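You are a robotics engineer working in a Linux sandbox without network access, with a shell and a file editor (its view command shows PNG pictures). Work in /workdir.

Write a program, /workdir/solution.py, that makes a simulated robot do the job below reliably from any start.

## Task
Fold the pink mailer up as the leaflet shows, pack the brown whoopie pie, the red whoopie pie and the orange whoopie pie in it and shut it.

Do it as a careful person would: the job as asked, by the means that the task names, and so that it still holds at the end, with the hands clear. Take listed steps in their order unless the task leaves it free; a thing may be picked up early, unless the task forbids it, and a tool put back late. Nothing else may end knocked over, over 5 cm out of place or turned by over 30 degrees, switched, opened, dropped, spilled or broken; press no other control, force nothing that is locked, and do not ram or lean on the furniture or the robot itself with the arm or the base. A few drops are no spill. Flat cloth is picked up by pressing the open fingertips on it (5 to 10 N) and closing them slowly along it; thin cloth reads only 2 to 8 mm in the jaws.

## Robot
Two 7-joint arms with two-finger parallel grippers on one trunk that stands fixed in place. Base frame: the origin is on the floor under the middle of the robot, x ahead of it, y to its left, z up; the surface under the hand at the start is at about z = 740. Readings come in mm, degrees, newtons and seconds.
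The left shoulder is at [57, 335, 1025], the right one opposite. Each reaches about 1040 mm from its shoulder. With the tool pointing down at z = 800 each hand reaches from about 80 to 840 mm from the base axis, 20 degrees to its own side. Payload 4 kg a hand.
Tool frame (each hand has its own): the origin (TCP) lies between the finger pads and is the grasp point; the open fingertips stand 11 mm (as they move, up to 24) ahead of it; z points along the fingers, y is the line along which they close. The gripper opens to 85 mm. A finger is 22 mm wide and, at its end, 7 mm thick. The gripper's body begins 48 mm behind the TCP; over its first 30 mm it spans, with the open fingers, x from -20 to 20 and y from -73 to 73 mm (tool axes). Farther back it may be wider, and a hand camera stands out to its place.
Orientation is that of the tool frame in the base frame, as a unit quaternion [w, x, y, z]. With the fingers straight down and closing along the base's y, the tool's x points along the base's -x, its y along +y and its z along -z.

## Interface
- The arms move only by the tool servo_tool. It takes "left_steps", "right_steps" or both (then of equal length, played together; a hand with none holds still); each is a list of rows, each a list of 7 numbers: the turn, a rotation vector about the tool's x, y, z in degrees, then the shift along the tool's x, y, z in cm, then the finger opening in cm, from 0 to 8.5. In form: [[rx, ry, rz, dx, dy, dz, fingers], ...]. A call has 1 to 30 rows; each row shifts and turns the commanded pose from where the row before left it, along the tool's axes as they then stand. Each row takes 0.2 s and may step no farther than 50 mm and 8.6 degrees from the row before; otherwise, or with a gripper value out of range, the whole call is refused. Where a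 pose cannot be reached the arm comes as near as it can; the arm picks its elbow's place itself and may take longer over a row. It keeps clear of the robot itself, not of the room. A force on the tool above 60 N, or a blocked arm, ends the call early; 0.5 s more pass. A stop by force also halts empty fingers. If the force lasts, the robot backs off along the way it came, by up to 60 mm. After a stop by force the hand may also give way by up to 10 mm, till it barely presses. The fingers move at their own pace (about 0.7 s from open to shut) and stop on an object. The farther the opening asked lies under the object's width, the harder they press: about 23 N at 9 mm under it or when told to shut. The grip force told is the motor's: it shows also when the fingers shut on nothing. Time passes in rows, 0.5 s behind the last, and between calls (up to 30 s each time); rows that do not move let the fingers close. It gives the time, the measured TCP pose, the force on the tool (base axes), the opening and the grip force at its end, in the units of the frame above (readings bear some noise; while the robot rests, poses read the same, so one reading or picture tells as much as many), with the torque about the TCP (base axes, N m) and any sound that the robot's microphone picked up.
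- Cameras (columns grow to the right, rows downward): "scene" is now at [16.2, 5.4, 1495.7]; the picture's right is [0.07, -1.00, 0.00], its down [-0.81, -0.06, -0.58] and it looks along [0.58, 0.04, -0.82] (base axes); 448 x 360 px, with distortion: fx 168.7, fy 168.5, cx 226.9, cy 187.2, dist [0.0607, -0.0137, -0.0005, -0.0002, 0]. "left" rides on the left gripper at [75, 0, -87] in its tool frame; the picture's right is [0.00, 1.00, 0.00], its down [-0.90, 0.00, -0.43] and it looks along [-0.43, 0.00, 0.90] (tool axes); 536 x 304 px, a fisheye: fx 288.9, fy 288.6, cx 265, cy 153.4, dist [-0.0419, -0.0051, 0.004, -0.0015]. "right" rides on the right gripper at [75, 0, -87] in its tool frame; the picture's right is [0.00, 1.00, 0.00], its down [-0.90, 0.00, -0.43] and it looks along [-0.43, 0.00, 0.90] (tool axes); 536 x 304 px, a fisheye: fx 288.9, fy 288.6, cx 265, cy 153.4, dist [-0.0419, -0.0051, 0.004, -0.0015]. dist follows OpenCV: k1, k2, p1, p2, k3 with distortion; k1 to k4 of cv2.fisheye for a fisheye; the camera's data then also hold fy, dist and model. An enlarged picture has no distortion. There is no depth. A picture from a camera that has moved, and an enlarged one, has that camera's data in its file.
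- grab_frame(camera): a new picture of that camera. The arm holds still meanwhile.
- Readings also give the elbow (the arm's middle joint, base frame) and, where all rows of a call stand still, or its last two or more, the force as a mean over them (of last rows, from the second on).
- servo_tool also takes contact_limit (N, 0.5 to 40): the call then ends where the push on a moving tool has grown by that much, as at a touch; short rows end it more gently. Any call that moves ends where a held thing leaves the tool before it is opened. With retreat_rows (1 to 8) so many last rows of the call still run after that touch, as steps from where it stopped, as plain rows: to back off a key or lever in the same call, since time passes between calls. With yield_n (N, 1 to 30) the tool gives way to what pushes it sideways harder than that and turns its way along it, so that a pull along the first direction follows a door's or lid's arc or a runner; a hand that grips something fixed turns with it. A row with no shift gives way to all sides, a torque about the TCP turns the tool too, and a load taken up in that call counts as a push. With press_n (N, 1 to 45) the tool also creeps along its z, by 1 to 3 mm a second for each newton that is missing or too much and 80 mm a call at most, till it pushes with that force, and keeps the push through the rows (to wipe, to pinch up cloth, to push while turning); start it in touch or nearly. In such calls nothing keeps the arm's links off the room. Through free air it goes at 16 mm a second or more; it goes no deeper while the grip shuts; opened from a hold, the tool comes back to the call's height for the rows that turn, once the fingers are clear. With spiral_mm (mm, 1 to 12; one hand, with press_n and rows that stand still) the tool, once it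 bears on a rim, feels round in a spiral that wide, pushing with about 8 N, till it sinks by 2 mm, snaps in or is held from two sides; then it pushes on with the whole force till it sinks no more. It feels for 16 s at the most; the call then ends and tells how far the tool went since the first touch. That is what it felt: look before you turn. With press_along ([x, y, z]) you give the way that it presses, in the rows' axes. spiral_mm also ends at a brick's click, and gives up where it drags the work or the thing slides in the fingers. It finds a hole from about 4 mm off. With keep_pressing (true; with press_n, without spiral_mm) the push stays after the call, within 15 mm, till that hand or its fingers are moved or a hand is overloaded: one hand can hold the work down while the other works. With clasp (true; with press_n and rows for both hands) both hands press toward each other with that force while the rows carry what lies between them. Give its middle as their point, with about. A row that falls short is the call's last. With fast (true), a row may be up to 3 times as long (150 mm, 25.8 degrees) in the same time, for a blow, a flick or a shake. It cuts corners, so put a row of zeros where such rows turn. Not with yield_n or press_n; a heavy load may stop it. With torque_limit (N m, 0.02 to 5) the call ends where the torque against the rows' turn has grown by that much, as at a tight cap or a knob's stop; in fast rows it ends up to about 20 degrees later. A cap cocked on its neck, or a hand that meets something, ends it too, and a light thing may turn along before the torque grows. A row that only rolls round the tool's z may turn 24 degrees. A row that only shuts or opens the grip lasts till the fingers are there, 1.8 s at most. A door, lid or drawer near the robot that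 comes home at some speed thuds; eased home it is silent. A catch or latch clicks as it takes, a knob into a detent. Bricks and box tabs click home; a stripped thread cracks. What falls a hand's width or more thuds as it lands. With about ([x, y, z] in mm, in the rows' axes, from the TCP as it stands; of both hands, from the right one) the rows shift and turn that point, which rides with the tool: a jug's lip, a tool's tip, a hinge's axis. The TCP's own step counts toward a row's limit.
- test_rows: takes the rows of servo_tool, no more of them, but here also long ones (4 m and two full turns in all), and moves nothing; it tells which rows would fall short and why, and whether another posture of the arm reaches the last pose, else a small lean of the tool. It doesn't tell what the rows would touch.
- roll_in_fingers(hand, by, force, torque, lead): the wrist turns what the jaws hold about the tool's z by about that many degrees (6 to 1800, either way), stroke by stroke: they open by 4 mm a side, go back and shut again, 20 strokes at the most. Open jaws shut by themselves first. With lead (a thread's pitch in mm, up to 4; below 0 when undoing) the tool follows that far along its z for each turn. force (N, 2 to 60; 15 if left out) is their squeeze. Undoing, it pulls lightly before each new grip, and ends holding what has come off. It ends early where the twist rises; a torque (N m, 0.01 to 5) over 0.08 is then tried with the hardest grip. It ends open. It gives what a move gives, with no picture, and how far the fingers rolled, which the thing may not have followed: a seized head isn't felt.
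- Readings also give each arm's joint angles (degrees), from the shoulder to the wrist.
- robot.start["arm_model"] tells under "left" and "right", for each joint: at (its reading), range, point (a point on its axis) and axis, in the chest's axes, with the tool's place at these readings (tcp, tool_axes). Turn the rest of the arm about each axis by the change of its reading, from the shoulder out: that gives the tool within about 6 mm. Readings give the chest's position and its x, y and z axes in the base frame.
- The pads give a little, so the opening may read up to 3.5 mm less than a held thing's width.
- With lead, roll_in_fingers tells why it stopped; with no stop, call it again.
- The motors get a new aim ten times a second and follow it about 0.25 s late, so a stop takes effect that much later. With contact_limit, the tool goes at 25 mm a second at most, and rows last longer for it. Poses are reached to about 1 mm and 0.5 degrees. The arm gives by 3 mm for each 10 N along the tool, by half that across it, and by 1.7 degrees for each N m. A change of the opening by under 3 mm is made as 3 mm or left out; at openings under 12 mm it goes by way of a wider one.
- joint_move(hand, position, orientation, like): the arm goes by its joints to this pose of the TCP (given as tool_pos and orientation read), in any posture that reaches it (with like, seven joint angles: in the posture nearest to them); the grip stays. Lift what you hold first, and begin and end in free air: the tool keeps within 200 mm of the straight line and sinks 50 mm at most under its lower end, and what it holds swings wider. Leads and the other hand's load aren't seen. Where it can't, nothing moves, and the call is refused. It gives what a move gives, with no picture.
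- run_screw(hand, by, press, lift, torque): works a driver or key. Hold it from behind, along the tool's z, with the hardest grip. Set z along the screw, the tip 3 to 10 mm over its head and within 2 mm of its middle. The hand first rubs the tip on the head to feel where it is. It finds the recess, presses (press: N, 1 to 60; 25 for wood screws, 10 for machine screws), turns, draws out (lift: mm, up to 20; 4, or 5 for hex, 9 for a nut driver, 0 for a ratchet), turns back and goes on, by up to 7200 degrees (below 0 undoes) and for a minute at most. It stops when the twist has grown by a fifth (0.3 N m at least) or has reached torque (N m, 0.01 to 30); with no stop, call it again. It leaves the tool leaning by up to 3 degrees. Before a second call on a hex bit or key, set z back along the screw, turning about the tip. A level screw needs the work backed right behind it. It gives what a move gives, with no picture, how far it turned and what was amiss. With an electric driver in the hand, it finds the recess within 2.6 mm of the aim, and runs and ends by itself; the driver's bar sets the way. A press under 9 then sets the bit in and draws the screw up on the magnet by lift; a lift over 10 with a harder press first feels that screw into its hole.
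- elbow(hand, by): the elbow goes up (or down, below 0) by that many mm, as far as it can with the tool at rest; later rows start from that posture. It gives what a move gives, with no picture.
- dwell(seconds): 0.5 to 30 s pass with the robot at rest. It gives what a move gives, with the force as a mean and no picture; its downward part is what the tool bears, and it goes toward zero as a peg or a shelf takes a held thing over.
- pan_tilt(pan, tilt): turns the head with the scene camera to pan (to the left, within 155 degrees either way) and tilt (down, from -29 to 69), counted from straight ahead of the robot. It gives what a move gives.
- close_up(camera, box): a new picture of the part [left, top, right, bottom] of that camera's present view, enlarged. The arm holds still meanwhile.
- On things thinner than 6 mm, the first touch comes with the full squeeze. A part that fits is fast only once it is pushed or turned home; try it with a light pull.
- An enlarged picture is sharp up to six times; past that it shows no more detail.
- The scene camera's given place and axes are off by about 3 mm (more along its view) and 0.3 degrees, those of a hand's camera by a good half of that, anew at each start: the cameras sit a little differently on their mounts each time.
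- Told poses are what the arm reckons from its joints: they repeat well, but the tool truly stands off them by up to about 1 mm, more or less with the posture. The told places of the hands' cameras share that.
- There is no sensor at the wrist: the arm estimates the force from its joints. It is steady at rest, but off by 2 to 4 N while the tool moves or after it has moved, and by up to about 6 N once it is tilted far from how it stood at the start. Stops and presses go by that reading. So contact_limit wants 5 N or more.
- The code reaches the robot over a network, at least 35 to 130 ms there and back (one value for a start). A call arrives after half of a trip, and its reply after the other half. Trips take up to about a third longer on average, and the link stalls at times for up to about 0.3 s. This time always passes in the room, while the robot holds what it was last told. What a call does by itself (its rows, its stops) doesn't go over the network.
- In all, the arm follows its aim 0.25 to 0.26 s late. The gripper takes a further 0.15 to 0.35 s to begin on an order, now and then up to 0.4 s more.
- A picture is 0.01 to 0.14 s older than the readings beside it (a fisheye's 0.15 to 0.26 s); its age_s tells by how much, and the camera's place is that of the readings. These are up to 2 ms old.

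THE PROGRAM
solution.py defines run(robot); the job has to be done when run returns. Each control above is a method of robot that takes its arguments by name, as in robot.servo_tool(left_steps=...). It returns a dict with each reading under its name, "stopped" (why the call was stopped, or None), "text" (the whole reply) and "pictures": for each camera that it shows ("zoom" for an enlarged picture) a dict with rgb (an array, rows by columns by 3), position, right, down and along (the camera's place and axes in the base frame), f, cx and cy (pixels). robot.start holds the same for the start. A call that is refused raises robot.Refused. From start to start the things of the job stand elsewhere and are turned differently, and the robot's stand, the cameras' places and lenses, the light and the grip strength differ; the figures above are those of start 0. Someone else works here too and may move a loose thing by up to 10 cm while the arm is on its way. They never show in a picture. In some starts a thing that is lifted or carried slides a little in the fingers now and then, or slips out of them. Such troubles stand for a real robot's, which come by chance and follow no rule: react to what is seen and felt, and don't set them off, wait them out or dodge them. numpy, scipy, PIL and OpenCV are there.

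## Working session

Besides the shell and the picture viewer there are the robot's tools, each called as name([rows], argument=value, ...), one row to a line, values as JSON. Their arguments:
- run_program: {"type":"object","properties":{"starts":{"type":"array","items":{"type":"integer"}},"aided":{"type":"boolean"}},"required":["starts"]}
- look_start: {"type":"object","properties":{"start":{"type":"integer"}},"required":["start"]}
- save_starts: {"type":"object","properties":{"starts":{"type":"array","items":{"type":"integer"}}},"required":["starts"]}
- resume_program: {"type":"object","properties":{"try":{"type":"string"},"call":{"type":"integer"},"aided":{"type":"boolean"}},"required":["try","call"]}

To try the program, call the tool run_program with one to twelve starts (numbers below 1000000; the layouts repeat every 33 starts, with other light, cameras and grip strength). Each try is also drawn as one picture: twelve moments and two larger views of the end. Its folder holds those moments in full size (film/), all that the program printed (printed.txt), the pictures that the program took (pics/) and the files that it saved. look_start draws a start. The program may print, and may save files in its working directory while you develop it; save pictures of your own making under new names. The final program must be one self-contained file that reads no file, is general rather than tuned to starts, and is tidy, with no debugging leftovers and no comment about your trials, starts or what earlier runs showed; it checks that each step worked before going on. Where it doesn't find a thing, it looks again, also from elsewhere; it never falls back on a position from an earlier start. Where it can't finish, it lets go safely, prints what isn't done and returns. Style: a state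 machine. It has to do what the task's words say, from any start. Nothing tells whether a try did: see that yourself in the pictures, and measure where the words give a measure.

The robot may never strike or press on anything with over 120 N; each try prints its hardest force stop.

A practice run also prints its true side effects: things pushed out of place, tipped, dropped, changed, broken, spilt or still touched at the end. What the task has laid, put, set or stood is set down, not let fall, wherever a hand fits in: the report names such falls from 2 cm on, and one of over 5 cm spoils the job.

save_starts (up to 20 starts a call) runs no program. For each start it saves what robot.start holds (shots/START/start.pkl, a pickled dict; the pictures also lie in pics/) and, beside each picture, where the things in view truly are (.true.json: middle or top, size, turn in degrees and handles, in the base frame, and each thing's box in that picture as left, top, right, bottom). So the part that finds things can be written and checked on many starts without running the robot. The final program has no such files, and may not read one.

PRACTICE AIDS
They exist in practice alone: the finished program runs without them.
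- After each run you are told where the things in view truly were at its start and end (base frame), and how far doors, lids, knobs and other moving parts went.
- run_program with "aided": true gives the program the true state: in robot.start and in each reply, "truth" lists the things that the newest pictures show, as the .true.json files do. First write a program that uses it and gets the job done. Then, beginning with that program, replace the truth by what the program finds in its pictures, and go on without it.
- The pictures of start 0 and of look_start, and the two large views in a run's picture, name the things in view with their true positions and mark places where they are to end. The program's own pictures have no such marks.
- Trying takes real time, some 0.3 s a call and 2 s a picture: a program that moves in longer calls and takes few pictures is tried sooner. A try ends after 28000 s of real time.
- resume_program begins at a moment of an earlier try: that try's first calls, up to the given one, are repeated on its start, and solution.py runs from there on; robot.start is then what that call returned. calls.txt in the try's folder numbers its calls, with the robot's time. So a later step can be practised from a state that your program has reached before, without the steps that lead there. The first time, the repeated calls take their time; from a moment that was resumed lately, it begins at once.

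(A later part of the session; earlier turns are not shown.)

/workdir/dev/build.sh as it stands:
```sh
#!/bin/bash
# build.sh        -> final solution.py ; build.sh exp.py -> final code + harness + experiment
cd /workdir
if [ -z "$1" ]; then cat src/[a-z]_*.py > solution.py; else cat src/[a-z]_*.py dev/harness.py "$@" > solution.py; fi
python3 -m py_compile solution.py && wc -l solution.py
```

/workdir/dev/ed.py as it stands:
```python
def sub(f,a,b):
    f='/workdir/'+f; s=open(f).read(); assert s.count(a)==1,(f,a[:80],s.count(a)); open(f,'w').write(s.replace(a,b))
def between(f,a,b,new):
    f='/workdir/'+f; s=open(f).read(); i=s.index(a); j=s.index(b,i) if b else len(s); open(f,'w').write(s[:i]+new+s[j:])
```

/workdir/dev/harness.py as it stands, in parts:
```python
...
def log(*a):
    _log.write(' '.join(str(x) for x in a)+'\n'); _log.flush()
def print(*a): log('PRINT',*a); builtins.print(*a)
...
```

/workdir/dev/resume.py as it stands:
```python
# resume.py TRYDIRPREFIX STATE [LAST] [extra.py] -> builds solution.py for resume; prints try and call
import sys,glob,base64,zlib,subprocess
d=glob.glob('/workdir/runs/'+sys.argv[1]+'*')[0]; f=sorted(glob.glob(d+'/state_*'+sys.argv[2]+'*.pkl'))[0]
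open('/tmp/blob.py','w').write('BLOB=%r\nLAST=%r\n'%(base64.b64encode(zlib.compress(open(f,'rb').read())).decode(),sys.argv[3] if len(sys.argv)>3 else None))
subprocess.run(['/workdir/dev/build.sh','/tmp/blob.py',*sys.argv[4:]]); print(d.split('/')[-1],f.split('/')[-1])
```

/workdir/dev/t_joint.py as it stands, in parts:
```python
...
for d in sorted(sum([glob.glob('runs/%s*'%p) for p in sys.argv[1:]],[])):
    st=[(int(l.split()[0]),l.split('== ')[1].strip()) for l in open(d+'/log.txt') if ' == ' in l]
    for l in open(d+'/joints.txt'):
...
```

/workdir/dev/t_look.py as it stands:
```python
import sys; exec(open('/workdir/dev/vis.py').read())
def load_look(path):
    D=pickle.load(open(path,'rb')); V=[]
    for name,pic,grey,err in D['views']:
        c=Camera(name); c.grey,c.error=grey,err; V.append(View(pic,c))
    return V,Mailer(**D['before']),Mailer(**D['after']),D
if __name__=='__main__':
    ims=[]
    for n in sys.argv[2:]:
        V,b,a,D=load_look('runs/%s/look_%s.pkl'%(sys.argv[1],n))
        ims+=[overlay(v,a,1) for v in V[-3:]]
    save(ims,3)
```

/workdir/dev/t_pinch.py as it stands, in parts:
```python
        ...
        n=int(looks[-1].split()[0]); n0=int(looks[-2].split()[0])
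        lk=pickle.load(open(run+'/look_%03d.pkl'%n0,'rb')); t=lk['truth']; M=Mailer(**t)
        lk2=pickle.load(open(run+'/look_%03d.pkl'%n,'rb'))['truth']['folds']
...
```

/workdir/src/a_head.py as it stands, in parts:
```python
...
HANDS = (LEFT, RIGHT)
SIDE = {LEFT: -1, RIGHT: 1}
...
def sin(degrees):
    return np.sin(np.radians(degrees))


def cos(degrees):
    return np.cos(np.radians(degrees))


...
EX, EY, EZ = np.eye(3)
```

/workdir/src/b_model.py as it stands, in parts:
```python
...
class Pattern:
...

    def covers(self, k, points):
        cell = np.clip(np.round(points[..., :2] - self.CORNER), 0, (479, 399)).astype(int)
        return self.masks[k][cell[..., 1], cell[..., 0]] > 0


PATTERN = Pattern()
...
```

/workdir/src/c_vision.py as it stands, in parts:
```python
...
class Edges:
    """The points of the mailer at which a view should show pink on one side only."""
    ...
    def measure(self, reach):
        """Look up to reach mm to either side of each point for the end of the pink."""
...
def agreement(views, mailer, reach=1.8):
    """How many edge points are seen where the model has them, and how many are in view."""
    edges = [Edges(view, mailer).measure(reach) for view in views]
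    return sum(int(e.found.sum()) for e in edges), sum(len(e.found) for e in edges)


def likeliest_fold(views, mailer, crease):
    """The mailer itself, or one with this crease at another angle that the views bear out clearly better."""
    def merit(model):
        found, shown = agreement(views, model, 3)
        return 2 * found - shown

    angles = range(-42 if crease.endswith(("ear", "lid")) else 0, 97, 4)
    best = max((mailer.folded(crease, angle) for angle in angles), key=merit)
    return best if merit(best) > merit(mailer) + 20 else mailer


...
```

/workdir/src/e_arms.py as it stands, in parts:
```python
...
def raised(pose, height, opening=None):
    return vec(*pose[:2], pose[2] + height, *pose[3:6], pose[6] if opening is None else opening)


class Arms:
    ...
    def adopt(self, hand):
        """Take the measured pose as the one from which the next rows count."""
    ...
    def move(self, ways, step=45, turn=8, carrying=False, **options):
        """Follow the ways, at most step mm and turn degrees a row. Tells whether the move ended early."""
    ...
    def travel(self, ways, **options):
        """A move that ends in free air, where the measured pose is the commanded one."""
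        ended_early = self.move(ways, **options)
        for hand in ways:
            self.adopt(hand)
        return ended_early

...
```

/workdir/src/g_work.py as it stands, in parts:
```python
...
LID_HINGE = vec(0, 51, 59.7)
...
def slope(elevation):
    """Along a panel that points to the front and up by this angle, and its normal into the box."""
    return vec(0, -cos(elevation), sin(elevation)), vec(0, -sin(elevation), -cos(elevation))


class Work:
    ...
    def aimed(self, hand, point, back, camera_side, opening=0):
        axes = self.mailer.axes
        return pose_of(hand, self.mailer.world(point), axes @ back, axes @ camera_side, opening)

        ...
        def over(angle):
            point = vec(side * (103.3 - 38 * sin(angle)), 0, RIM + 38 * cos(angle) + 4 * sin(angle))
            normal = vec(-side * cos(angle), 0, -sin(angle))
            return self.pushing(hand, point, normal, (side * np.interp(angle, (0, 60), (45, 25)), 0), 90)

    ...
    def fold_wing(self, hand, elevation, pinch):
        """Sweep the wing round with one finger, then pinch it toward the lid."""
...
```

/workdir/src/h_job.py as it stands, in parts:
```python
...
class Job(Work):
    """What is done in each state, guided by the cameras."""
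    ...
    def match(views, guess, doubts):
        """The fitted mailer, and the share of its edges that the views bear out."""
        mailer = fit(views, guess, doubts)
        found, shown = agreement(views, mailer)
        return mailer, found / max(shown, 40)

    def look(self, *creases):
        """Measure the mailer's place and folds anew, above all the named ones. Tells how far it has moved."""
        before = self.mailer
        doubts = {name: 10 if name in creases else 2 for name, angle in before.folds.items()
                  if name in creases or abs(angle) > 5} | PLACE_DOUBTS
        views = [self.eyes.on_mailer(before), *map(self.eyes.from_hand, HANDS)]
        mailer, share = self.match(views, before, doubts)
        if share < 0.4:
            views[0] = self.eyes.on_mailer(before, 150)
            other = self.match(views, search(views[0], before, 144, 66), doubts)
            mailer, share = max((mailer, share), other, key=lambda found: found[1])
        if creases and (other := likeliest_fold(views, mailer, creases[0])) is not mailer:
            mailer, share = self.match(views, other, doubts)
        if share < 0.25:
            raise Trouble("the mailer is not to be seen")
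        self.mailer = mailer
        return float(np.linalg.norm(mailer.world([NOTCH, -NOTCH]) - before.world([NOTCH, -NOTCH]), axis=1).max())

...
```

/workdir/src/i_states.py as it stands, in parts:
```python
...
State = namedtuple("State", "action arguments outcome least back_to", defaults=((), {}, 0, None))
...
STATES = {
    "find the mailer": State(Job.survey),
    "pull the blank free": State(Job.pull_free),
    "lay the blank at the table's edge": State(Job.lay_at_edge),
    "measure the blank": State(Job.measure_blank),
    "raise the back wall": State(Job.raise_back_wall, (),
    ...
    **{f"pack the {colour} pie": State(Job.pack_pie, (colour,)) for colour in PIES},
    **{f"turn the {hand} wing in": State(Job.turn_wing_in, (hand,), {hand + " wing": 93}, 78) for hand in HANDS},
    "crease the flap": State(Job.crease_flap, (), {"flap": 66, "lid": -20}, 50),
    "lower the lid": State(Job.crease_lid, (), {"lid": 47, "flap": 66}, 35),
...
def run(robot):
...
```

```bash
cd /workdir; cat dev/vis.py | head -30; cat > dev/t_share.py <<'E'
import sys,glob,re; exec(open('/workdir/dev/t_look.py').read().split("if __name__")[0])
from collections import defaultdict
from multiprocessing import Pool
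def one(run):
    out=[]; state=None
    for l in open(run+'/log.txt'):
        m=re.match(r'\d+ t\d+ == (.*)',l)
        if m: state=m.group(1)
        m=re.match(r'\s+(\d+) t\d+ look',l)
        if m:
            V,b,a,D=load_look(run+'/look_%03d.pkl'%int(m.group(1)))
            if not D['args']: continue
            E=[Edges(v,a).measure(1.8) for v in V[-3:]]
            k=PATTERN.names.index(D['args'][0])
            f=sum(int(e.found.sum()) for e in E); s=sum(len(e.found) for e in E)
            pf=sum(int(e.found[e.panel==k].sum()) for e in E); ps=sum(int((e.panel==k).sum()) for e in E)
            out.append(((state,D['args'][0]),run[5:],int(m.group(1)),f/max(s,40),pf,ps,a.folds[D['args'][0]]))
    return out
runs=[r for p in sys.argv[1:] for r in sorted(glob.glob('runs/'+p+'_*'))]
R=defaultdict(list)
with Pool(4) as P:
    for o in P.map(one,runs):
        for x in o: R[x[0]].append(x[1:])
for k,v in R.items():
    a=np.array([x[2:] for x in v]); w=v[int(np.argmin(a[:,1]/np.maximum(a[:,2],1)))]; w2=v[int(a[:,0].argmin())]
    print('%-45s n=%d share %.2f/%.2f (%s) found %d/%d shown %d/%d ratio %.2f/%.2f worst %s %d'%(str(k),len(v),a[:,0].min(),np.median(a[:,0]),w2[0][-3:],a[:,1].min(),np.median(a[:,1]),a[:,2].min(),np.median(a[:,2]),(a[:,1]/np.maximum(a[:,2],1)).min(),np.median(a[:,1]/np.maximum(a[:,2],1)),w[0],w[1]))
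E
time python3 dev/t_share.py 080 083
```

```text
import sys,pickle,json,time; sys.path.insert(0,'/workdir/dev')
import glob,os
src=''.join(open(f).read() for f in sorted(glob.glob('/workdir/src/[a-z]_*.py')))
exec(compile(src,'all.py','exec'))
from PIL import Image
np.set_printoptions(precision=2,suppress=True,linewidth=200)
def overlay(view,m,k=2,reach=2):
    im=cv2.resize(view.picture['rgb'],None,fx=k,fy=k,interpolation=cv2.INTER_CUBIC)
    e=Edges(view,m).measure(reach)
    for p,f in zip(e.pixel,e.found): cv2.circle(im,tuple(((p+.5)*k*8-4).round().astype(int)),11,(0,255,0) if f else (0,0,255),-1,cv2.LINE_AA,3)
    return im
def save(ims,cols,width=1500):
    h=max(i.shape[0] for i in ims); w=max(i.shape[1] for i in ims); M=np.zeros(((len(ims)+cols-1)//cols*h,cols*w,3),np.uint8)
    for k,i in enumerate(ims): M[k//cols*h:k//cols*h+i.shape[0],k%cols*w:k%cols*w+i.shape[1]]=i
    if M.shape[1]>width: M=cv2.resize(M,None,fx=width/M.shape[1],fy=width/M.shape[1],interpolation=cv2.INTER_AREA)
    Image.fromarray(M).save('/workdir/view/a.png')
def shot(s):
    from geo import things
    return pickle.load(open(f'/workdir/shots/{s}/start.pkl','rb')),things(s)
def loadpic(path):
    d=json.load(open(path+'.json')); d={k:np.array(v) if isinstance(v,list) else v for k,v in d.items()}; d['rgb']=np.array(Image.open(path+'.png').convert('RGB')); return d
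def views_by_call(run):
    d=glob.glob(f'/workdir/runs/{run}*')[0]; ns=[int(l.split()[0]) for l in open(d+'/calls.txt') if l[0].isdigit() and l.split()[3] in('grab_frame','close_up')]
    pics=sorted((f for f in glob.glob(d+'/pics/*.png') if not f.split('/')[-1].startswith('000')),key=lambda f:int(f.split('/')[-1].split('_')[0])); assert len(ns)==len(pics),(len(ns),len(pics))
    D=pickle.load(open(sorted(glob.glob(d+'/state_*'))[-1],'rb')); cam={k:Camera(k) for k in D['cams']}
    for k in cam: cam[k].grey,cam[k].error=D['cams'][k]
    F=dict(zip(ns,pics))
    return lambda n:View(loadpic(F[n][:-4]),cam[F[n].split('_')[-1][:-4].replace('zoom','scene')]),F
('raise the back wall', 'back')               n=44 share 0.53/0.69 (102) found 0/9 shown 0/19 ratio 0.00/0.24 worst 080_start100 78
('raise the front wall', 'front')             n=22 share 0.54/0.70 (117) found 24/54 shown 101/103 ratio 0.23/0.52 worst 083_start117 99
('turn the right front ear in', 'right front ear') n=22 share 0.53/0.67 (110) found 15/22 shown 26/31 ratio 0.48/0.70 worst 083_start110 158
('turn the right back ear in', 'right back ear') n=22 share 0.54/0.67 (110) found 9/22 shown 26/30 ratio 0.35/0.78 worst 083_start110 168
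('turn the left front ear in', 'left front ear') n=22 share 0.52/0.73 (102) found 10/21 shown 20/28 ratio 0.33/0.77 worst 080_start102 167
('turn the left back ear in', 'left back ear') n=22 share 0.56/0.75 (102) found 3/17 shown 17/18 ratio 0.17/0.88 worst 080_start102 177
('raise the left side', 'left outer')         n=44 share 0.65/0.80 (102) found 10/21 shown 12/30 ratio 0.63/0.91 worst 083_start112 187
('roll the left side in', 'left outer')       n=22 share 0.53/0.63 (117) found 0/1 shown 0/1 ratio 0.00/0.53 worst 080_start100 218
('raise the right side', 'right outer')       n=44 share 0.66/0.77 (138) found 14/21 shown 14/28 ratio 0.62/0.95 worst 083_start118 233
('roll the right side in', 'right outer')     n=22 share 0.55/0.63 (105) found 5/8 shown 7/11 ratio 0.55/0.74 worst 083_start110 291
('turn the left wing in', 'lid')              n=22 share 0.61/0.78 (117) found 2/3 shown 4/4 ratio 0.50/0.75 worst 080_start107 365
('turn the left wing in', 'left wing')        n=22 share 0.54/0.71 (117) found 1/25 shown 9/29 ratio 0.08/0.89 worst 080_start102 376
('turn the right wing in', 'lid')             n=22 share 0.63/0.77 (110) found 2/2 shown 4/4 ratio 0.50/0.50 worst 080_start102 385
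('turn the right wing in', 'right wing')      n=22 share 0.32/0.72 (110) found 6/30 shown 29/32 ratio 0.19/0.92 worst 083_start110 419
('crease the flap', 'lid')                    n=23 share 0.47/0.72 (110) found 2/4 shown 4/6 ratio 0.33/0.67 worst 080_start102 399
('crease the flap', 'flap')                   n=23 share 0.53/0.62 (114) found 0/0 shown 0/0 ratio 0.00/0.00 worst 080_start100 409
('lower the lid', 'lid')                      n=44 share 0.56/0.76 (110) found 0/4 shown 4/23 ratio 0.00/0.60 worst 083_start110 454
('tuck the flap in', 'lid')                   n=48 share 0.57/0.68 (105) found 25/36 shown 37/38 ratio 0.41/0.74 worst 083_start134 469
('press the lid shut', 'lid')                 n=23 share 0.57/0.72 (117) found 31/41 shown 33/64 ratio 0.50/0.64 worst 083_start111 459
real	0m13.780s
user	0m14.990s
sys	0m1.897s
```

```bash
cd /workdir; cat dev/ed.py; cat > /tmp/e.py <<'E'
exec(open('/workdir/dev/ed.py').read())
sub('src/h_job.py','''        if creases and (other := likeliest_fold(views, mailer, creases[0])) is not mailer:
            mailer, share = self.match(views, other, doubts)
        if share < 0.25:
''','''        for crease in PATTERN.lineage(creases[0]) if creases else ():
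            if crease in creases and (other := likeliest_fold(views, mailer, crease)) is not mailer:
                mailer, share = self.match(views, other, doubts)
        if share < 0.25:
''')
sub('src/b_model.py','''    def covers(self, k, points):''','''    def lineage(self, name):
        """The panels from the floor out to the named one."""
        parent = self.parent[self.names.index(name)]
        return [name] if parent is None else self.lineage(self.names[parent]) + [name]

    def covers(self, k, points):''')
sub('src/c_vision.py','''crease.endswith(("ear", "lid"))''','''crease.endswith(("ear", "lid", "wing"))''')
sub('src/i_states.py','''    **{f"turn the {hand} wing in": State(Job.turn_wing_in, (hand,), {hand + " wing": 93}, 78) for hand in HANDS},
''','''    **{f"turn the {hand} wing in": State(Job.turn_wing_in, (hand,), {hand + " wing": 93, "lid": -20}, 78)
       for hand in HANDS},
''')
E
python3 /tmp/e.py; grep -n "parent and" src/b_model.py
cat > dev/t_relook.py <<'E'
# t_relook.py RUNPREFIX.. : redo stored wing/flap looks with the present code
import sys,glob,re; exec(open('/workdir/dev/t_look.py').read().split("if __name__")[0])
from multiprocessing import Pool
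class FE:
    def __init__(s,V): s.V=V
    def on_mailer(s,m,b=25): return s.V[0] if b==25 else s.V[-1] if len(s.V)>3 else s.V[0]
    def from_hand(s,h): return s.V[1+HANDS.index(h)]
def one(run):
    out=[]; state=None
    for l in open(run+'/log.txt'):
        m=re.match(r'\d+ t\d+ == (.*)',l)
        if m: state=m.group(1)
        m=re.match(r'\s+(\d+) t\d+ look',l)
        if m and 'wing' in state:
            V,b,a,D=load_look(run+'/look_%03d.pkl'%int(m.group(1)))
            if not D['args'] or 'wing' not in D['args'][0]: continue
            J=Job.__new__(Job); J.eyes=FE(V); J.mailer=b; b.folds['lid']=-20; w=D['args'][0]
            J.look(w,'lid'); f,s=agreement(V[:3],J.mailer)
            out.append('%s %s %.0f(%.0f) lid %.0f(%.0f) %.2f'%(run[-3:],w[0],J.mailer.folds[w],a.folds[w],J.mailer.folds['lid'],a.folds['lid'],f/s))
    return ' | '.join(out)
runs=[r for p in sys.argv[1:] for r in sorted(glob.glob('runs/'+p+'_*'))]
with Pool(4) as P: print('\n'.join(P.map(one,runs)))
E
time python3 dev/t_relook.py 080 083
```

```text
def sub(f,a,b):
    f='/workdir/'+f; s=open(f).read(); assert s.count(a)==1,(f,a[:80],s.count(a)); open(f,'w').write(s.replace(a,b))
def between(f,a,b,new):
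    f='/workdir/'+f; s=open(f).read(); i=s.index(a); j=s.index(b,i) if b else len(s); open(f,'w').write(s[:i]+new+s[j:])
15:    """Each panel's parent and outline in the flat blank. The crease runs from the last point to the first."""
50:        self.parent = [parent and self.names.index(parent) for parent, _ in panels.values()]
100 l 92(93) lid -25(-25) 0.75 | 100 r 93(93) lid -23(-24) 0.68
101 l 93(93) lid -25(-25) 0.77 | 101 r 93(93) lid -25(-25) 0.79
102 l 92(92) lid -24(-23) 0.63 | 102 r 94(94) lid -25(-24) 0.79
103 l 93(93) lid -23(-23) 0.75 | 103 r 93(93) lid -21(-21) 0.75
104 l 94(94) lid -23(-22) 0.70 | 104 r 94(94) lid -22(-22) 0.77
105 l 93(93) lid -24(-24) 0.70 | 105 r 94(94) lid -24(-24) 0.76
106 l 93(93) lid -23(-23) 0.76 | 106 r 93(93) lid -22(-22) 0.76
107 l 93(95) lid -23(-23) 0.78 | 107 r 94(94) lid -22(-22) 0.75
108 l 94(94) lid -23(-23) 0.76 | 108 r 90(90) lid -20(-21) 0.79
109 l 93(93) lid -22(-22) 0.77 | 109 r 93(94) lid -21(-22) 0.80
110 l 94(94) lid -24(-23) 0.65 | 110 r 13(80) lid 2(-23) 0.59
111 l 91(92) lid -24(-24) 0.70 | 111 r 94(94) lid -26(-25) 0.60
112 l 91(91) lid -21(-22) 0.64 | 112 r 93(93) lid -24(-23) 0.72
113 l 93(93) lid -23(-23) 0.70 | 113 r 93(93) lid -23(-23) 0.72
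114 l 93(93) lid -24(-24) 0.71 | 114 r 94(94) lid -24(-23) 0.69
115 l 93(93) lid -23(-23) 0.66 | 115 r 95(95) lid -24(-23) 0.67
116 l 92(92) lid -25(-25) 0.72 | 116 r 92(92) lid -25(-24) 0.68
117 l 94(94) lid -22(-22) 0.54 | 117 r 94(94) lid -24(-23) 0.74
118 l 92(92) lid -25(-25) 0.73 | 118 r 94(94) lid -26(-25) 0.68
119 l 94(94) lid -21(-21) 0.72 | 119 r 92(92) lid -20(-20) 0.74
134 l 93(93) lid -24(-24) 0.70 | 134 r 94(94) lid -26(-25) 0.72
138 l 93(93) lid -24(-24) 0.73 | 138 r 93(93) lid -23(-23) 0.66
real	0m30.705s
user	0m56.494s
sys	0m0.259s
```

```bash
cd /workdir; cat > /tmp/e.py <<'E'
exec(open('/workdir/dev/ed.py').read())
between('src/g_work.py','    def fold_wing(self','        self.arms.move({hand: [on_wing(a) for a in (0, 15','''    def fold_wing(self, hand, elevation, pinch):
        """Sweep the wing round with one finger, then pinch it toward the lid. The finger works low and near
        the wing's rim, or it would push the lid over."""
        side = SIDE[hand]
        along, inward = slope(elevation)
        back, camera_side = side * EX * sin(60) + along * cos(60), along * sin(60) - side * EX * cos(60)

        def at(x, depth, opening, height=50):
            point = LID_HINGE + side * x * EX + height * along + (depth - 0.5 - opening / 2) * inward
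            return self.aimed(hand, point - 11 * camera_side, back, camera_side, opening)

        def on_wing(angle):
            radius = np.interp(angle, (0, 30, 60), (44, 41, 42))
            return at(92 + radius * cos(angle) + 1.5 * sin(angle), radius * sin(angle) - 1.5 * cos(angle) - 6.5,
                      np.interp(angle, (50, 90), (0, 44)), np.interp(angle, (60, 90), (47, 50)))

        self.arms.travel({hand: [raised(at(168, -35, 0), 30)]})
        self.arms.move({hand: [at(136, -34, 0, 47)]}, step=20)
''')
E
python3 /tmp/e.py; sed -n '/def fold_wing/,/def bend_flap/p' src/g_work.py; python3 dev/resume.py 083_start110 right_wing
```

```text
    def fold_wing(self, hand, elevation, pinch):
        """Sweep the wing round with one finger, then pinch it toward the lid. The finger works low and near
        the wing's rim, or it would push the lid over."""
        side = SIDE[hand]
        along, inward = slope(elevation)
        back, camera_side = side * EX * sin(60) + along * cos(60), along * sin(60) - side * EX * cos(60)

        def at(x, depth, opening, height=50):
            point = LID_HINGE + side * x * EX + height * along + (depth - 0.5 - opening / 2) * inward
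            return self.aimed(hand, point - 11 * camera_side, back, camera_side, opening)

        def on_wing(angle):
            radius = np.interp(angle, (0, 30, 60), (44, 41, 42))
            return at(92 + radius * cos(angle) + 1.5 * sin(angle), radius * sin(angle) - 1.5 * cos(angle) - 6.5,
                      np.interp(angle, (50, 90), (0, 44)), np.interp(angle, (60, 90), (47, 50)))

        self.arms.travel({hand: [raised(at(168, -35, 0), 30)]})
        self.arms.move({hand: [at(136, -34, 0, 47)]}, step=20)
        self.arms.move({hand: [on_wing(a) for a in (0, 15, 30, 45)]}, step=6)
        self.arms.move({hand: [on_wing(a) for a in range(55, 91, 7)] + [at(76, 35, 40), at(56, 28, 32)]}, step=4)
        self.arms.move({hand: [at(56, w - 1.5, w) for w in (27, 22, pinch, pinch, pinch, pinch)]})
        self.arms.wait(7)
        self.arms.move({hand: [at(56, 30, 36), at(80, 35, 44), at(135, 35, 44)]}, step=8)
        self.arms.travel({hand: [raised(at(168, 20, 0), 30)]})

    def bend_flap(self, elevation, fold, goal):
1959 solution.py
083_start110 state_398_turn_the_right_wing_in.pkl
```

resume_program(try="083_start110", call=398, aided=true)

```text
start 110: the program ran to its end; ended at 808 s after 81 calls; force stops 0; side effects: none; picture: runs/086_start110/film.png
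truly, at the start (base frame, mm): pink mailer middle [519.0, -106.0, 742.0], turned -113.0 degrees; brown whoopie pie middle [571.0, 154.0, 769.0], turned 18.0 degrees; pink mailer inside top [522.0, -107.0, 743.0], turned -113.0 degrees; red whoopie pie middle [642.0, 198.0, 768.0], turned 32.0 degrees; orange whoopie pie middle [713.0, 243.0, 767.0], turned 46.0 degrees; pink mailer right outer wall middle [467.0, -228.0, 742.0], turned to -0.0 degrees (shut 90.0, open 0.0); pink mailer right back ear middle [544.0, -249.0, 742.0], turned to -0.0 degrees (shut 90.0, open 0.0); pink mailer right wall top middle [454.0, -258.0, 742.0], turned to -0.0 degrees (shut 90.0, open 0.0); pink mailer right inner wall middle [442.0, -287.0, 742.0], turned to -0.0 degrees (shut 90.0, open 0.0); pink mailer right front ear middle [398.0, -188.0, 741.0], turned to -0.0 degrees (shut 90.0, open 0.0); pink mailer back wall middle [593.0, -137.0, 742.0], turned to -0.1 degrees (shut 90.0, open 0.0); pink mailer right lid wing middle [622.0, -272.0, 742.0], turned to -0.0 degrees (shut 90.0, open 0.0); pink mailer front wall middle [445.0, -75.0, 741.0], turned to 0.0 degrees (shut 90.0, open 0.0); pink mailer lid middle [665.0, -168.0, 742.0], turned to -0.0 degrees (shut 90.0, open 0.0); serving board middle [642.0, 198.0, 747.0], turned 32.0 degrees; pink mailer left back ear middle [639.0, -24.0, 742.0], turned to -0.0 degrees (shut 90.0, open 0.0)
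truly, at the end (base frame, mm): pink mailer middle [507.0, -172.0, 741.0], turned -93.0 degrees; pink mailer inside top [511.0, -172.0, 743.0], turned -93.0 degrees; pink mailer right wall top middle [501.0, -272.0, 799.0], turned to 94.2 degrees (shut 90.0, open 0.0); pink mailer right outer wall middle [501.0, -275.0, 771.0], turned to 89.5 degrees (shut 90.0, open 0.0); pink mailer right lid wing middle [503.0, -263.0, 776.0], turned to 92.5 degrees (shut 90.0, open 0.0); pink mailer right inner wall middle [501.0, -268.0, 771.0], turned to 85.1 degrees (shut 90.0, open 0.0); pink mailer lid middle [508.0, -172.0, 797.0], turned to 91.5 degrees (shut 90.0, open 0.0); pink mailer front wall middle [455.0, -169.0, 770.0], turned to 89.5 degrees (shut 90.0, open 0.0); pink mailer tuck flap middle [458.0, -169.0, 770.0], turned to 88.0 degrees (shut 90.0, open 0.0); pink mailer back wall middle [558.0, -175.0, 771.0], turned to 91.0 degrees (shut 90.0, open 0.0); berry cream round middle [670.0, 428.0, 750.0], turned 90.0 degrees; vanilla cream round middle [671.0, 512.0, 750.0], turned 90.0 degrees; pink mailer left wall top middle [513.0, -72.0, 800.0], turned to 86.4 degrees (shut 90.0, open 0.0)
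truly, parts that move: pink mailer right outer wall turns from 90 (shut) to 0 (open) degrees: -0 at the start, -0 to 89.5 on the way, 89.5 at the end; pink mailer right back ear turns from 90 (shut) to 0 (open) degrees: -0 at the start, -0 to -0 on the way, -0 at the end; pink mailer right wall top turns from 90 (shut) to 0 (open) degrees: -0 at the start, -0 to 94.7 on the way, 94.2 at the end; pink mailer right inner wall turns from 90 (shut) to 0 (open) degrees: -0 at the start, -0 to 85.1 on the way, 85.1 at the end; pink mailer right front ear turns from 90 (shut) to 0 (open) degrees: -0 at the start, -0 to 89.4 on the way, 89.4 at the end; pink mailer back wall turns from 90 (shut) to 0 (open) degrees: -0.1 at the start, -0.1 to 91.3 on the way, 91 at the end; pink mailer right lid wing turns from 90 (shut) to 0 (open) degrees: -0 at the start, -0 to 156.2 on the way, 92.5 at the end; pink mailer front wall turns from 90 (shut) to 0 (open) degrees: 0 at the start, 0 to 90.1 on the way, 89.5 at the end
The mailer is folded up, packed and shut.
```

```bash
cd /workdir; sed -n '/turn the right wing/,$p' runs/086_start110/log.txt | cut -c1-150; sed -n '/turn the right wing/,+6p' runs/083_start110/log.txt | cut -c1-150; ls runs/083_start110/state_4*; cat > dev/x8.py <<'E'
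_t=Job.turn_wing_in
def turn_wing_in(self,hand):
    if self.attempt: return _t(self,hand)
    for h in HANDS: self.arms.adopt(h)
STATES["turn the right wing in"]=STATES["turn the right wing in"]._replace(action=turn_wing_in)
E
python3 dev/resume.py 083_start110 right_wing "" dev/x8.py
```

```text
398 t658 == turn the right wing in
   407 t666 look 511 -172 -93.2 mv 3 err 2.2 0.2 0.3 lid -24/-23 Rt 87/95
   418 t692 look 511 -171 -90.7 mv 7 err 1.9 0.2 0.4 lid -24/-22 Rt 87/95 Rw 92/93
418 t692 == crease the flap
   421 t692 look 511 -171 -90.7 mv 0 err 1.9 0.1 0.4 lid -26/-22 Rt 87/95
   432 t718 look 510 -171 -90.7 mv 1 err 2.4 1.4 0.4 lid -22/-22 flap 66/68 Rt 87/94
432 t718 == lower the lid
   440 t732 look 508 -170 -90.5 mv 3 err 2.2 0.4 0.7 lid -21/-22 Rt 87/94 Ri 90/85
   452 t758 look 508 -170 -93.2 mv 8 err 1.6 2.0 0.3 lid 47/48 flap 69/68 Rt 87/94 Ri 90/85
452 t758 == tuck the flap in
   460 t767 look 508 -171 -93.1 mv 1 err 1.8 1.2 0.4 lid 47/48 flap 72/68 Rt 87/94
   469 t783 look 509 -172 -92.9 mv 2 err 2.2 -0.0 0.5 lid 71/74 flap 101/102 Rt 86/94 Ri 90/85
469 t783 == press the lid shut
   477 t804 look 509 -172 -92.9 mv 1 err 2.5 0.4 0.5 lid 88/? flap 89/88 Rt 87/94 Ri 90/85
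PRINT The mailer is folded up, packed and shut.
398 t658 == turn the right wing in
   407 t667 look 511 -172 -93.2 mv 3  lid -24
   419 t692 look 505 -172 -95.8 mv 13  Rw 80
419 t692 == crease the flap
   423 t692 look 505 -173 -95.9 mv 0  lid 2
   434 t716 look 505 -172 -95.8 mv 1  lid -27 flap 80
434 t716 == lower the lid
runs/083_start110/state_419_crease_the_flap.pkl
runs/083_start110/state_434_lower_the_lid.pkl
runs/083_start110/state_454_tuck_the_flap_in.pkl
runs/083_start110/state_471_press_the_lid_shut.pkl
1964 solution.py
083_start110 state_398_turn_the_right_wing_in.pkl
```

resume_program(try="083_start110", call=419, aided=true)

```text
start 110: the program ran to its end; ended at 868 s after 96 calls; force stops 0; side effects: none; picture: runs/087_start110/film.png
truly, at the start (base frame, mm): pink mailer middle [519.0, -106.0, 742.0], turned -113.0 degrees; brown whoopie pie middle [571.0, 154.0, 769.0], turned 18.0 degrees; pink mailer inside top [522.0, -107.0, 743.0], turned -113.0 degrees; red whoopie pie middle [642.0, 198.0, 768.0], turned 32.0 degrees; orange whoopie pie middle [713.0, 243.0, 767.0], turned 46.0 degrees; pink mailer right outer wall middle [467.0, -228.0, 742.0], turned to -0.0 degrees (shut 90.0, open 0.0); pink mailer right back ear middle [544.0, -249.0, 742.0], turned to -0.0 degrees (shut 90.0, open 0.0); pink mailer right wall top middle [454.0, -258.0, 742.0], turned to -0.0 degrees (shut 90.0, open 0.0); pink mailer right inner wall middle [442.0, -287.0, 742.0], turned to -0.0 degrees (shut 90.0, open 0.0); pink mailer right front ear middle [398.0, -188.0, 741.0], turned to -0.0 degrees (shut 90.0, open 0.0); pink mailer back wall middle [593.0, -137.0, 742.0], turned to -0.1 degrees (shut 90.0, open 0.0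); pink mailer right lid wing middle [622.0, -272.0, 742.0], turned to -0.0 degrees (shut 90.0, open 0.0); pink mailer front wall middle [445.0, -75.0, 741.0], turned to 0.0 degrees (shut 90.0, open 0.0); pink mailer lid middle [665.0, -168.0, 742.0], turned to -0.0 degrees (shut 90.0, open 0.0); serving board middle [642.0, 198.0, 747.0], turned 32.0 degrees; pink mailer left back ear middle [639.0, -24.0, 742.0], turned to -0.0 degrees (shut 90.0, open 0.0)
truly, at the end (base frame, mm): pink mailer middle [495.0, -163.0, 741.0], turned -97.0 degrees; pink mailer inside top [499.0, -163.0, 743.0], turned -97.0 degrees; pink mailer right wall top middle [482.0, -262.0, 799.0], turned to 94.5 degrees (shut 90.0, open 0.0); pink mailer right outer wall middle [482.0, -266.0, 771.0], turned to 89.5 degrees (shut 90.0, open 0.0); pink mailer right lid wing middle [485.0, -253.0, 776.0], turned to 93.1 degrees (shut 90.0, open 0.0); pink mailer right inner wall middle [483.0, -258.0, 771.0], turned to 84.8 degrees (shut 90.0, open 0.0); pink mailer lid middle [495.0, -163.0, 797.0], turned to 91.5 degrees (shut 90.0, open 0.0); pink mailer front wall middle [443.0, -156.0, 770.0], turned to 89.5 degrees (shut 90.0, open 0.0); pink mailer tuck flap middle [446.0, -157.0, 770.0], turned to 88.0 degrees (shut 90.0, open 0.0); pink mailer back wall middle [545.0, -169.0, 771.0], turned to 91.0 degrees (shut 90.0, open 0.0); berry cream round middle [670.0, 428.0, 750.0], turned 90.0 degrees; vanilla cream round middle [671.0, 512.0, 750.0], turned 90.0 degrees
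truly, parts that move: pink mailer right outer wall turns from 90 (shut) to 0 (open) degrees: -0 at the start, -0 to 89.6 on the way, 89.5 at the end; pink mailer right back ear turns from 90 (shut) to 0 (open) degrees: -0 at the start, -0 to -0 on the way, -0 at the end; pink mailer right wall top turns from 90 (shut) to 0 (open) degrees: -0 at the start, -0 to 94.7 on the way, 94.5 at the end; pink mailer right inner wall turns from 90 (shut) to 0 (open) degrees: -0 at the start, -0 to 84.8 on the way, 84.8 at the end; pink mailer right front ear turns from 90 (shut) to 0 (open) degrees: -0 at the start, -0 to 89.4 on the way, 89.4 at the end; pink mailer back wall turns from 90 (shut) to 0 (open) degrees: -0.1 at the start, -0.1 to 91.3 on the way, 91 at the end; pink mailer right lid wing turns from 90 (shut) to 0 (open) degrees: -0 at the start, -0 to 158.9 on the way, 93.1 at the end; pink mailer front wall turns from 90 (shut) to 0 (open) degrees: 0 at the start, 0 to 90.9 on the way, 89.5 at the end
Could not turn the right wing in: the crease of the right wing panel rests at 4 degrees
The mailer is folded up, packed and shut.
```

```bash
cd /workdir; dev/build.sh dev/none.py
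```

```text
1958 solution.py
```

run_program(starts=[120,121,122,123,124,125,126,127,128,129,130,131])

```text
start 120: the program ran to its end; ended at 805 s after 441 calls; force stops 0; side effects: none; picture: runs/088_start120/film.png
truly, at the start (base frame, mm): pink mailer middle [610.0, -155.0, 741.0], turned -87.0 degrees; brown whoopie pie middle [695.0, 242.0, 766.0], turned -26.0 degrees; pink mailer inside top [614.0, -154.0, 743.0], turned -87.0 degrees; red whoopie pie middle [777.0, 224.0, 766.0], turned -12.0 degrees; orange whoopie pie middle [859.0, 206.0, 766.0], turned 2.0 degrees; pink mailer right front ear middle [538.0, -281.0, 741.0], turned to -0.0 degrees (shut 90.0, open 0.0); pink mailer front wall middle [530.0, -159.0, 741.0], turned to 0.0 degrees (shut 90.0, open 0.0); pink mailer right outer wall middle [618.0, -287.0, 741.0], turned to -0.0 degrees (shut 90.0, open 0.0); pink mailer right wall top middle [619.0, -319.0, 741.0], turned to -0.0 degrees (shut 90.0, open 0.0); pink mailer right inner wall middle [621.0, -351.0, 741.0], turned to -0.0 degrees (shut 90.0, open 0.0); pink mailer left front ear middle [525.0, -37.0, 741.0], turned to -0.0 degrees (shut 90.0, open 0.0); pink mailer right back ear middle [696.0, -272.0, 741.0], turned to 0.0 degrees (shut 90.0, open 0.0); pink mailer back wall middle [691.0, -150.0, 741.0], turned to -0.0 degrees (shut 90.0, open 0.0); pink mailer left outer wall middle [603.0, -22.0, 741.0], turned to -0.0 degrees (shut 90.0, open 0.0); berry cream round middle [770.0, 428.0, 750.0], turned 90.0 degrees; serving board middle [777.0, 224.0, 745.0], turned -12.0 degrees
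truly, at the end (base frame, mm): pink mailer middle [531.0, -176.0, 741.0], turned -96.0 degrees; pink mailer inside top [535.0, -176.0, 743.0], turned -96.0 degrees; pink mailer right wall top middle [520.0, -276.0, 799.0], turned to 94.1 degrees (shut 90.0, open 0.0); pink mailer right outer wall middle [519.0, -279.0, 771.0], turned to 89.5 degrees (shut 90.0, open 0.0); pink mailer right lid wing middle [522.0, -266.0, 776.0], turned to 94.5 degrees (shut 90.0, open 0.0); pink mailer right inner wall middle [520.0, -272.0, 771.0], turned to 85.2 degrees (shut 90.0, open 0.0); pink mailer front wall middle [480.0, -170.0, 770.0], turned to 89.4 degrees (shut 90.0, open 0.0); pink mailer lid middle [532.0, -176.0, 797.0], turned to 91.5 degrees (shut 90.0, open 0.0); pink mailer tuck flap middle [483.0, -171.0, 769.0], turned to 88.0 degrees (shut 90.0, open 0.0); pink mailer back wall middle [582.0, -182.0, 771.0], turned to 91.1 degrees (shut 90.0, open 0.0)
truly, parts that move: pink mailer right front ear turns from 90 (shut) to 0 (open) degrees: -0 at the start, -62 to 149.8 on the way, 89.4 at the end; pink mailer front wall turns from 90 (shut) to 0 (open) degrees: 0 at the start, -2.6 to 155.9 on the way, 89.4 at the end; pink mailer right outer wall turns from 90 (shut) to 0 (open) degrees: -0 at the start, -0 to 90.4 on the way, 89.5 at the end; pink mailer right wall top turns from 90 (shut) to 0 (open) degrees: -0 at the start, -0 to 99.4 on the way, 94.1 at the end; pink mailer right inner wall turns from 90 (shut) to 0 (open) degrees: -0 at the start, -0 to 109.8 on the way, 85.2 at the end; pink mailer left front ear turns from 90 (shut) to 0 (open) degrees: -0 at the start, -62 to 148.4 on the way, 89.4 at the end; pink mailer right back ear turns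 from 90 (shut) to 0 (open) degrees: 0 at the start, -72 to 147.6 on the way, 89.5 at the end; pink mailer back wall turns from 90 (shut) to 0 (open) degrees: -0 at the start, -0.4 to 159 on the way, 91.1 at the end
The mailer is folded up, packed and shut.

start 121: the program ran to its end; ended at 787 s after 457 calls; force stops 0; side effects: none; picture: runs/088_start121/film.png
truly, at the start (base frame, mm): pink mailer middle [565.0, -207.0, 741.0], turned -125.0 degrees; brown whoopie pie middle [724.0, 241.0, 766.0], turned -174.0 degrees; pink mailer inside top [568.0, -209.0, 743.0], turned -125.0 degrees; red whoopie pie middle [645.0, 213.0, 766.0], turned -160.0 degrees; orange whoopie pie middle [566.0, 185.0, 766.0], turned -146.0 degrees; pink mailer front wall middle [499.0, -161.0, 741.0], turned to 0.0 degrees (shut 90.0, open 0.0); pink mailer right front ear middle [430.0, -262.0, 741.0], turned to -0.0 degrees (shut 90.0, open 0.0); pink mailer right outer wall middle [489.0, -316.0, 741.0], turned to -0.0 degrees (shut 90.0, open 0.0); pink mailer right wall top middle [471.0, -342.0, 741.0], turned to -0.0 degrees (shut 90.0, open 0.0); pink mailer back wall middle [631.0, -253.0, 741.0], turned to -0.0 degrees (shut 90.0, open 0.0); pink mailer right back ear middle [560.0, -352.0, 741.0], turned to 0.0 degrees (shut 90.0, open 0.0); pink mailer right inner wall middle [453.0, -368.0, 741.0], turned to -0.0 degrees (shut 90.0, open 0.0); pink mailer left front ear middle [569.0, -61.0, 741.0], turned to -0.0 degrees (shut 90.0, open 0.0); pink mailer left outer wall middle [640.0, -98.0, 741.0], turned to -0.0 degrees (shut 90.0, open 0.0); pink mailer left back ear middle [699.0, -151.0, 741.0], turned to 0.0 degrees (shut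 90.0, open 0.0); pink mailer lid middle [696.0, -298.0, 741.0], turned to -0.0 degrees (shut 90.0, open 0.0)
truly, at the end (base frame, mm): pink mailer middle [506.0, -176.0, 741.0], turned -91.0 degrees; pink mailer inside top [510.0, -176.0, 743.0], turned -91.0 degrees; pink mailer right wall top middle [504.0, -276.0, 800.0], turned to 89.2 degrees (shut 90.0, open 0.0); pink mailer right outer wall middle [504.0, -280.0, 771.0], turned to 89.5 degrees (shut 90.0, open 0.0); pink mailer right lid wing middle [505.0, -266.0, 776.0], turned to 96.0 degrees (shut 90.0, open 0.0); pink mailer right inner wall middle [504.0, -273.0, 771.0], turned to 90.1 degrees (shut 90.0, open 0.0); pink mailer front wall middle [454.0, -175.0, 770.0], turned to 89.6 degrees (shut 90.0, open 0.0); pink mailer lid middle [506.0, -176.0, 797.0], turned to 91.5 degrees (shut 90.0, open 0.0); pink mailer tuck flap middle [457.0, -175.0, 770.0], turned to 88.0 degrees (shut 90.0, open 0.0); pink mailer back wall middle [557.0, -177.0, 771.0], turned to 90.8 degrees (shut 90.0, open 0.0); berry cream round middle [670.0, 428.0, 750.0], turned 90.0 degrees; vanilla cream round middle [671.0, 512.0, 750.0], turned 90.0 degrees; pink mailer left wall top middle [507.0, -76.0, 800.0], turned to 87.2 degrees (shut 90.0, open 0.0); pink mailer left lid wing middle [509.0, -85.0, 776.0], turned to 93.2 degrees (shut 90.0, open 0.0); pink mailer left front ear middle [478.0, -76.0, 769.0], turned to 89.4 degrees (shut 90.0, open 0.0)
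truly, parts that move: pink mailer front wall turns from 90 (shut) to 0 (open) degrees: 0 at the start, -2.5 to 158.1 on the way, 89.6 at the end; pink mailer right front ear turns from 90 (shut) to 0 (open) degrees: -0 at the start, -69 to 151.3 on the way, 89.4 at the end; pink mailer right outer wall turns from 90 (shut) to 0 (open) degrees: -0 at the start, -0 to 90.4 on the way, 89.5 at the end; pink mailer right wall top turns from 90 (shut) to 0 (open) degrees: -0 at the start, -0 to 99.3 on the way, 89.2 at the end; pink mailer back wall turns from 90 (shut) to 0 (open) degrees: -0 at the start, -0.2 to 159.3 on the way, 90.8 at the end; pink mailer right back ear turns from 90 (shut) to 0 (open) degrees: 0 at the start, -72.8 to 146.2 on the way, 89.4 at the end; pink mailer right inner wall turns from 90 (shut) to 0 (open) degrees: -0 at the start, -0 to 109.7 on the way, 90.1 at the end; pink mailer left front ear turns from 90 (shut) to 0 (open) degrees: -0 at the start, -69 to 145.8 on the way, 89.4 at the end
The mailer is folded up, packed and shut.

start 122: the program ran to its end; ended at 831 s after 460 calls; force stops 0; side effects: none; picture: runs/088_start122/film.png
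truly, at the start (base frame, mm): pink mailer middle [491.0, -157.0, 742.0], turned -114.0 degrees; brown whoopie pie middle [683.0, 269.0, 766.0], turned -112.0 degrees; pink mailer inside top [495.0, -159.0, 743.0], turned -114.0 degrees; red whoopie pie middle [670.0, 186.0, 766.0], turned -98.0 degrees; orange whoopie pie middle [658.0, 103.0, 766.0], turned -84.0 degrees; pink mailer back wall middle [565.0, -190.0, 742.0], turned to -0.0 degrees (shut 90.0, open 0.0); pink mailer front wall middle [418.0, -124.0, 742.0], turned to -0.0 degrees (shut 90.0, open 0.0); pink mailer lid middle [636.0, -222.0, 742.0], turned to -0.0 degrees (shut 90.0, open 0.0); pink mailer right back ear middle [513.0, -301.0, 742.0], turned to -0.0 degrees (shut 90.0, open 0.0); pink mailer left back ear middle [613.0, -78.0, 742.0], turned to 0.0 degrees (shut 90.0, open 0.0); pink mailer right outer wall middle [437.0, -278.0, 742.0], turned to 0.0 degrees (shut 90.0, open 0.0); pink mailer left outer wall middle [545.0, -36.0, 742.0], turned to 0.0 degrees (shut 90.0, open 0.0); pink mailer right front ear middle [369.0, -236.0, 742.0], turned to -0.0 degrees (shut 90.0, open 0.0); pink mailer left front ear middle [469.0, -13.0, 742.0], turned to -0.0 degrees (shut 90.0, open 0.0); pink mailer right wall top middle [423.0, -307.0, 742.0], turned to -0.0 degrees (shut 90.0, open 0.0); pink mailer left wall top middle [559.0, -7.0, 742.0], turned to -0.0 degrees (shut 90.0, open 0.0)
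truly, at the end (base frame, mm): pink mailer middle [505.0, -173.0, 741.0], turned -95.0 degrees; pink mailer inside top [509.0, -173.0, 743.0], turned -95.0 degrees; pink mailer right wall top middle [497.0, -273.0, 800.0], turned to 89.0 degrees (shut 90.0, open 0.0); pink mailer right outer wall middle [497.0, -276.0, 771.0], turned to 89.5 degrees (shut 90.0, open 0.0); pink mailer right lid wing middle [499.0, -264.0, 777.0], turned to 92.2 degrees (shut 90.0, open 0.0); pink mailer right inner wall middle [498.0, -269.0, 771.0], turned to 90.2 degrees (shut 90.0, open 0.0); pink mailer lid middle [506.0, -173.0, 798.0], turned to 91.2 degrees (shut 90.0, open 0.0); pink mailer front wall middle [454.0, -169.0, 770.0], turned to 89.7 degrees (shut 90.0, open 0.0); pink mailer tuck flap middle [457.0, -169.0, 771.0], turned to 88.4 degrees (shut 90.0, open 0.0); pink mailer back wall middle [556.0, -177.0, 771.0], turned to 90.7 degrees (shut 90.0, open 0.0); berry cream round middle [670.0, 428.0, 750.0], turned 90.0 degrees; vanilla cream round middle [671.0, 512.0, 750.0], turned 90.0 degrees; pink mailer left wall top middle [514.0, -73.0, 800.0], turned to 82.2 degrees (shut 90.0, open 0.0)
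truly, parts that move: pink mailer back wall turns from 90 (shut) to 0 (open) degrees: -0 at the start, -0.2 to 159.4 on the way, 90.7 at the end; pink mailer front wall turns from 90 (shut) to 0 (open) degrees: -0 at the start, -2.5 to 158 on the way, 89.7 at the end; pink mailer lid turns from 90 (shut) to 0 (open) degrees: -0 at the start, -47.1 to 91.2 on the way, 91.2 at the end; pink mailer right back ear turns from 90 (shut) to 0 (open) degrees: -0 at the start, -73.2 to 147.4 on the way, 89.4 at the end; pink mailer left back ear turns from 90 (shut) to 0 (open) degrees: 0 at the start, -73.2 to 147.6 on the way, 89.5 at the end; pink mailer right outer wall turns from 90 (shut) to 0 (open) degrees: 0 at the start, 0 to 90.4 on the way, 89.5 at the end; pink mailer left outer wall turns from 90 (shut) to 0 (open) degrees: 0 at the start, 0 to 90.4 on the way, 89.6 at the end; pink mailer right front ear turns from 90 (shut) to 0 (open) degrees: -0 at the start, -68.6 to 148.9 on the way, 89.4 at the end
The mailer is folded up, packed and shut.

start 123: the program ran to its end; ended at 815 s after 457 calls; force stops 0; side effects: none; picture: runs/088_start123/film.png
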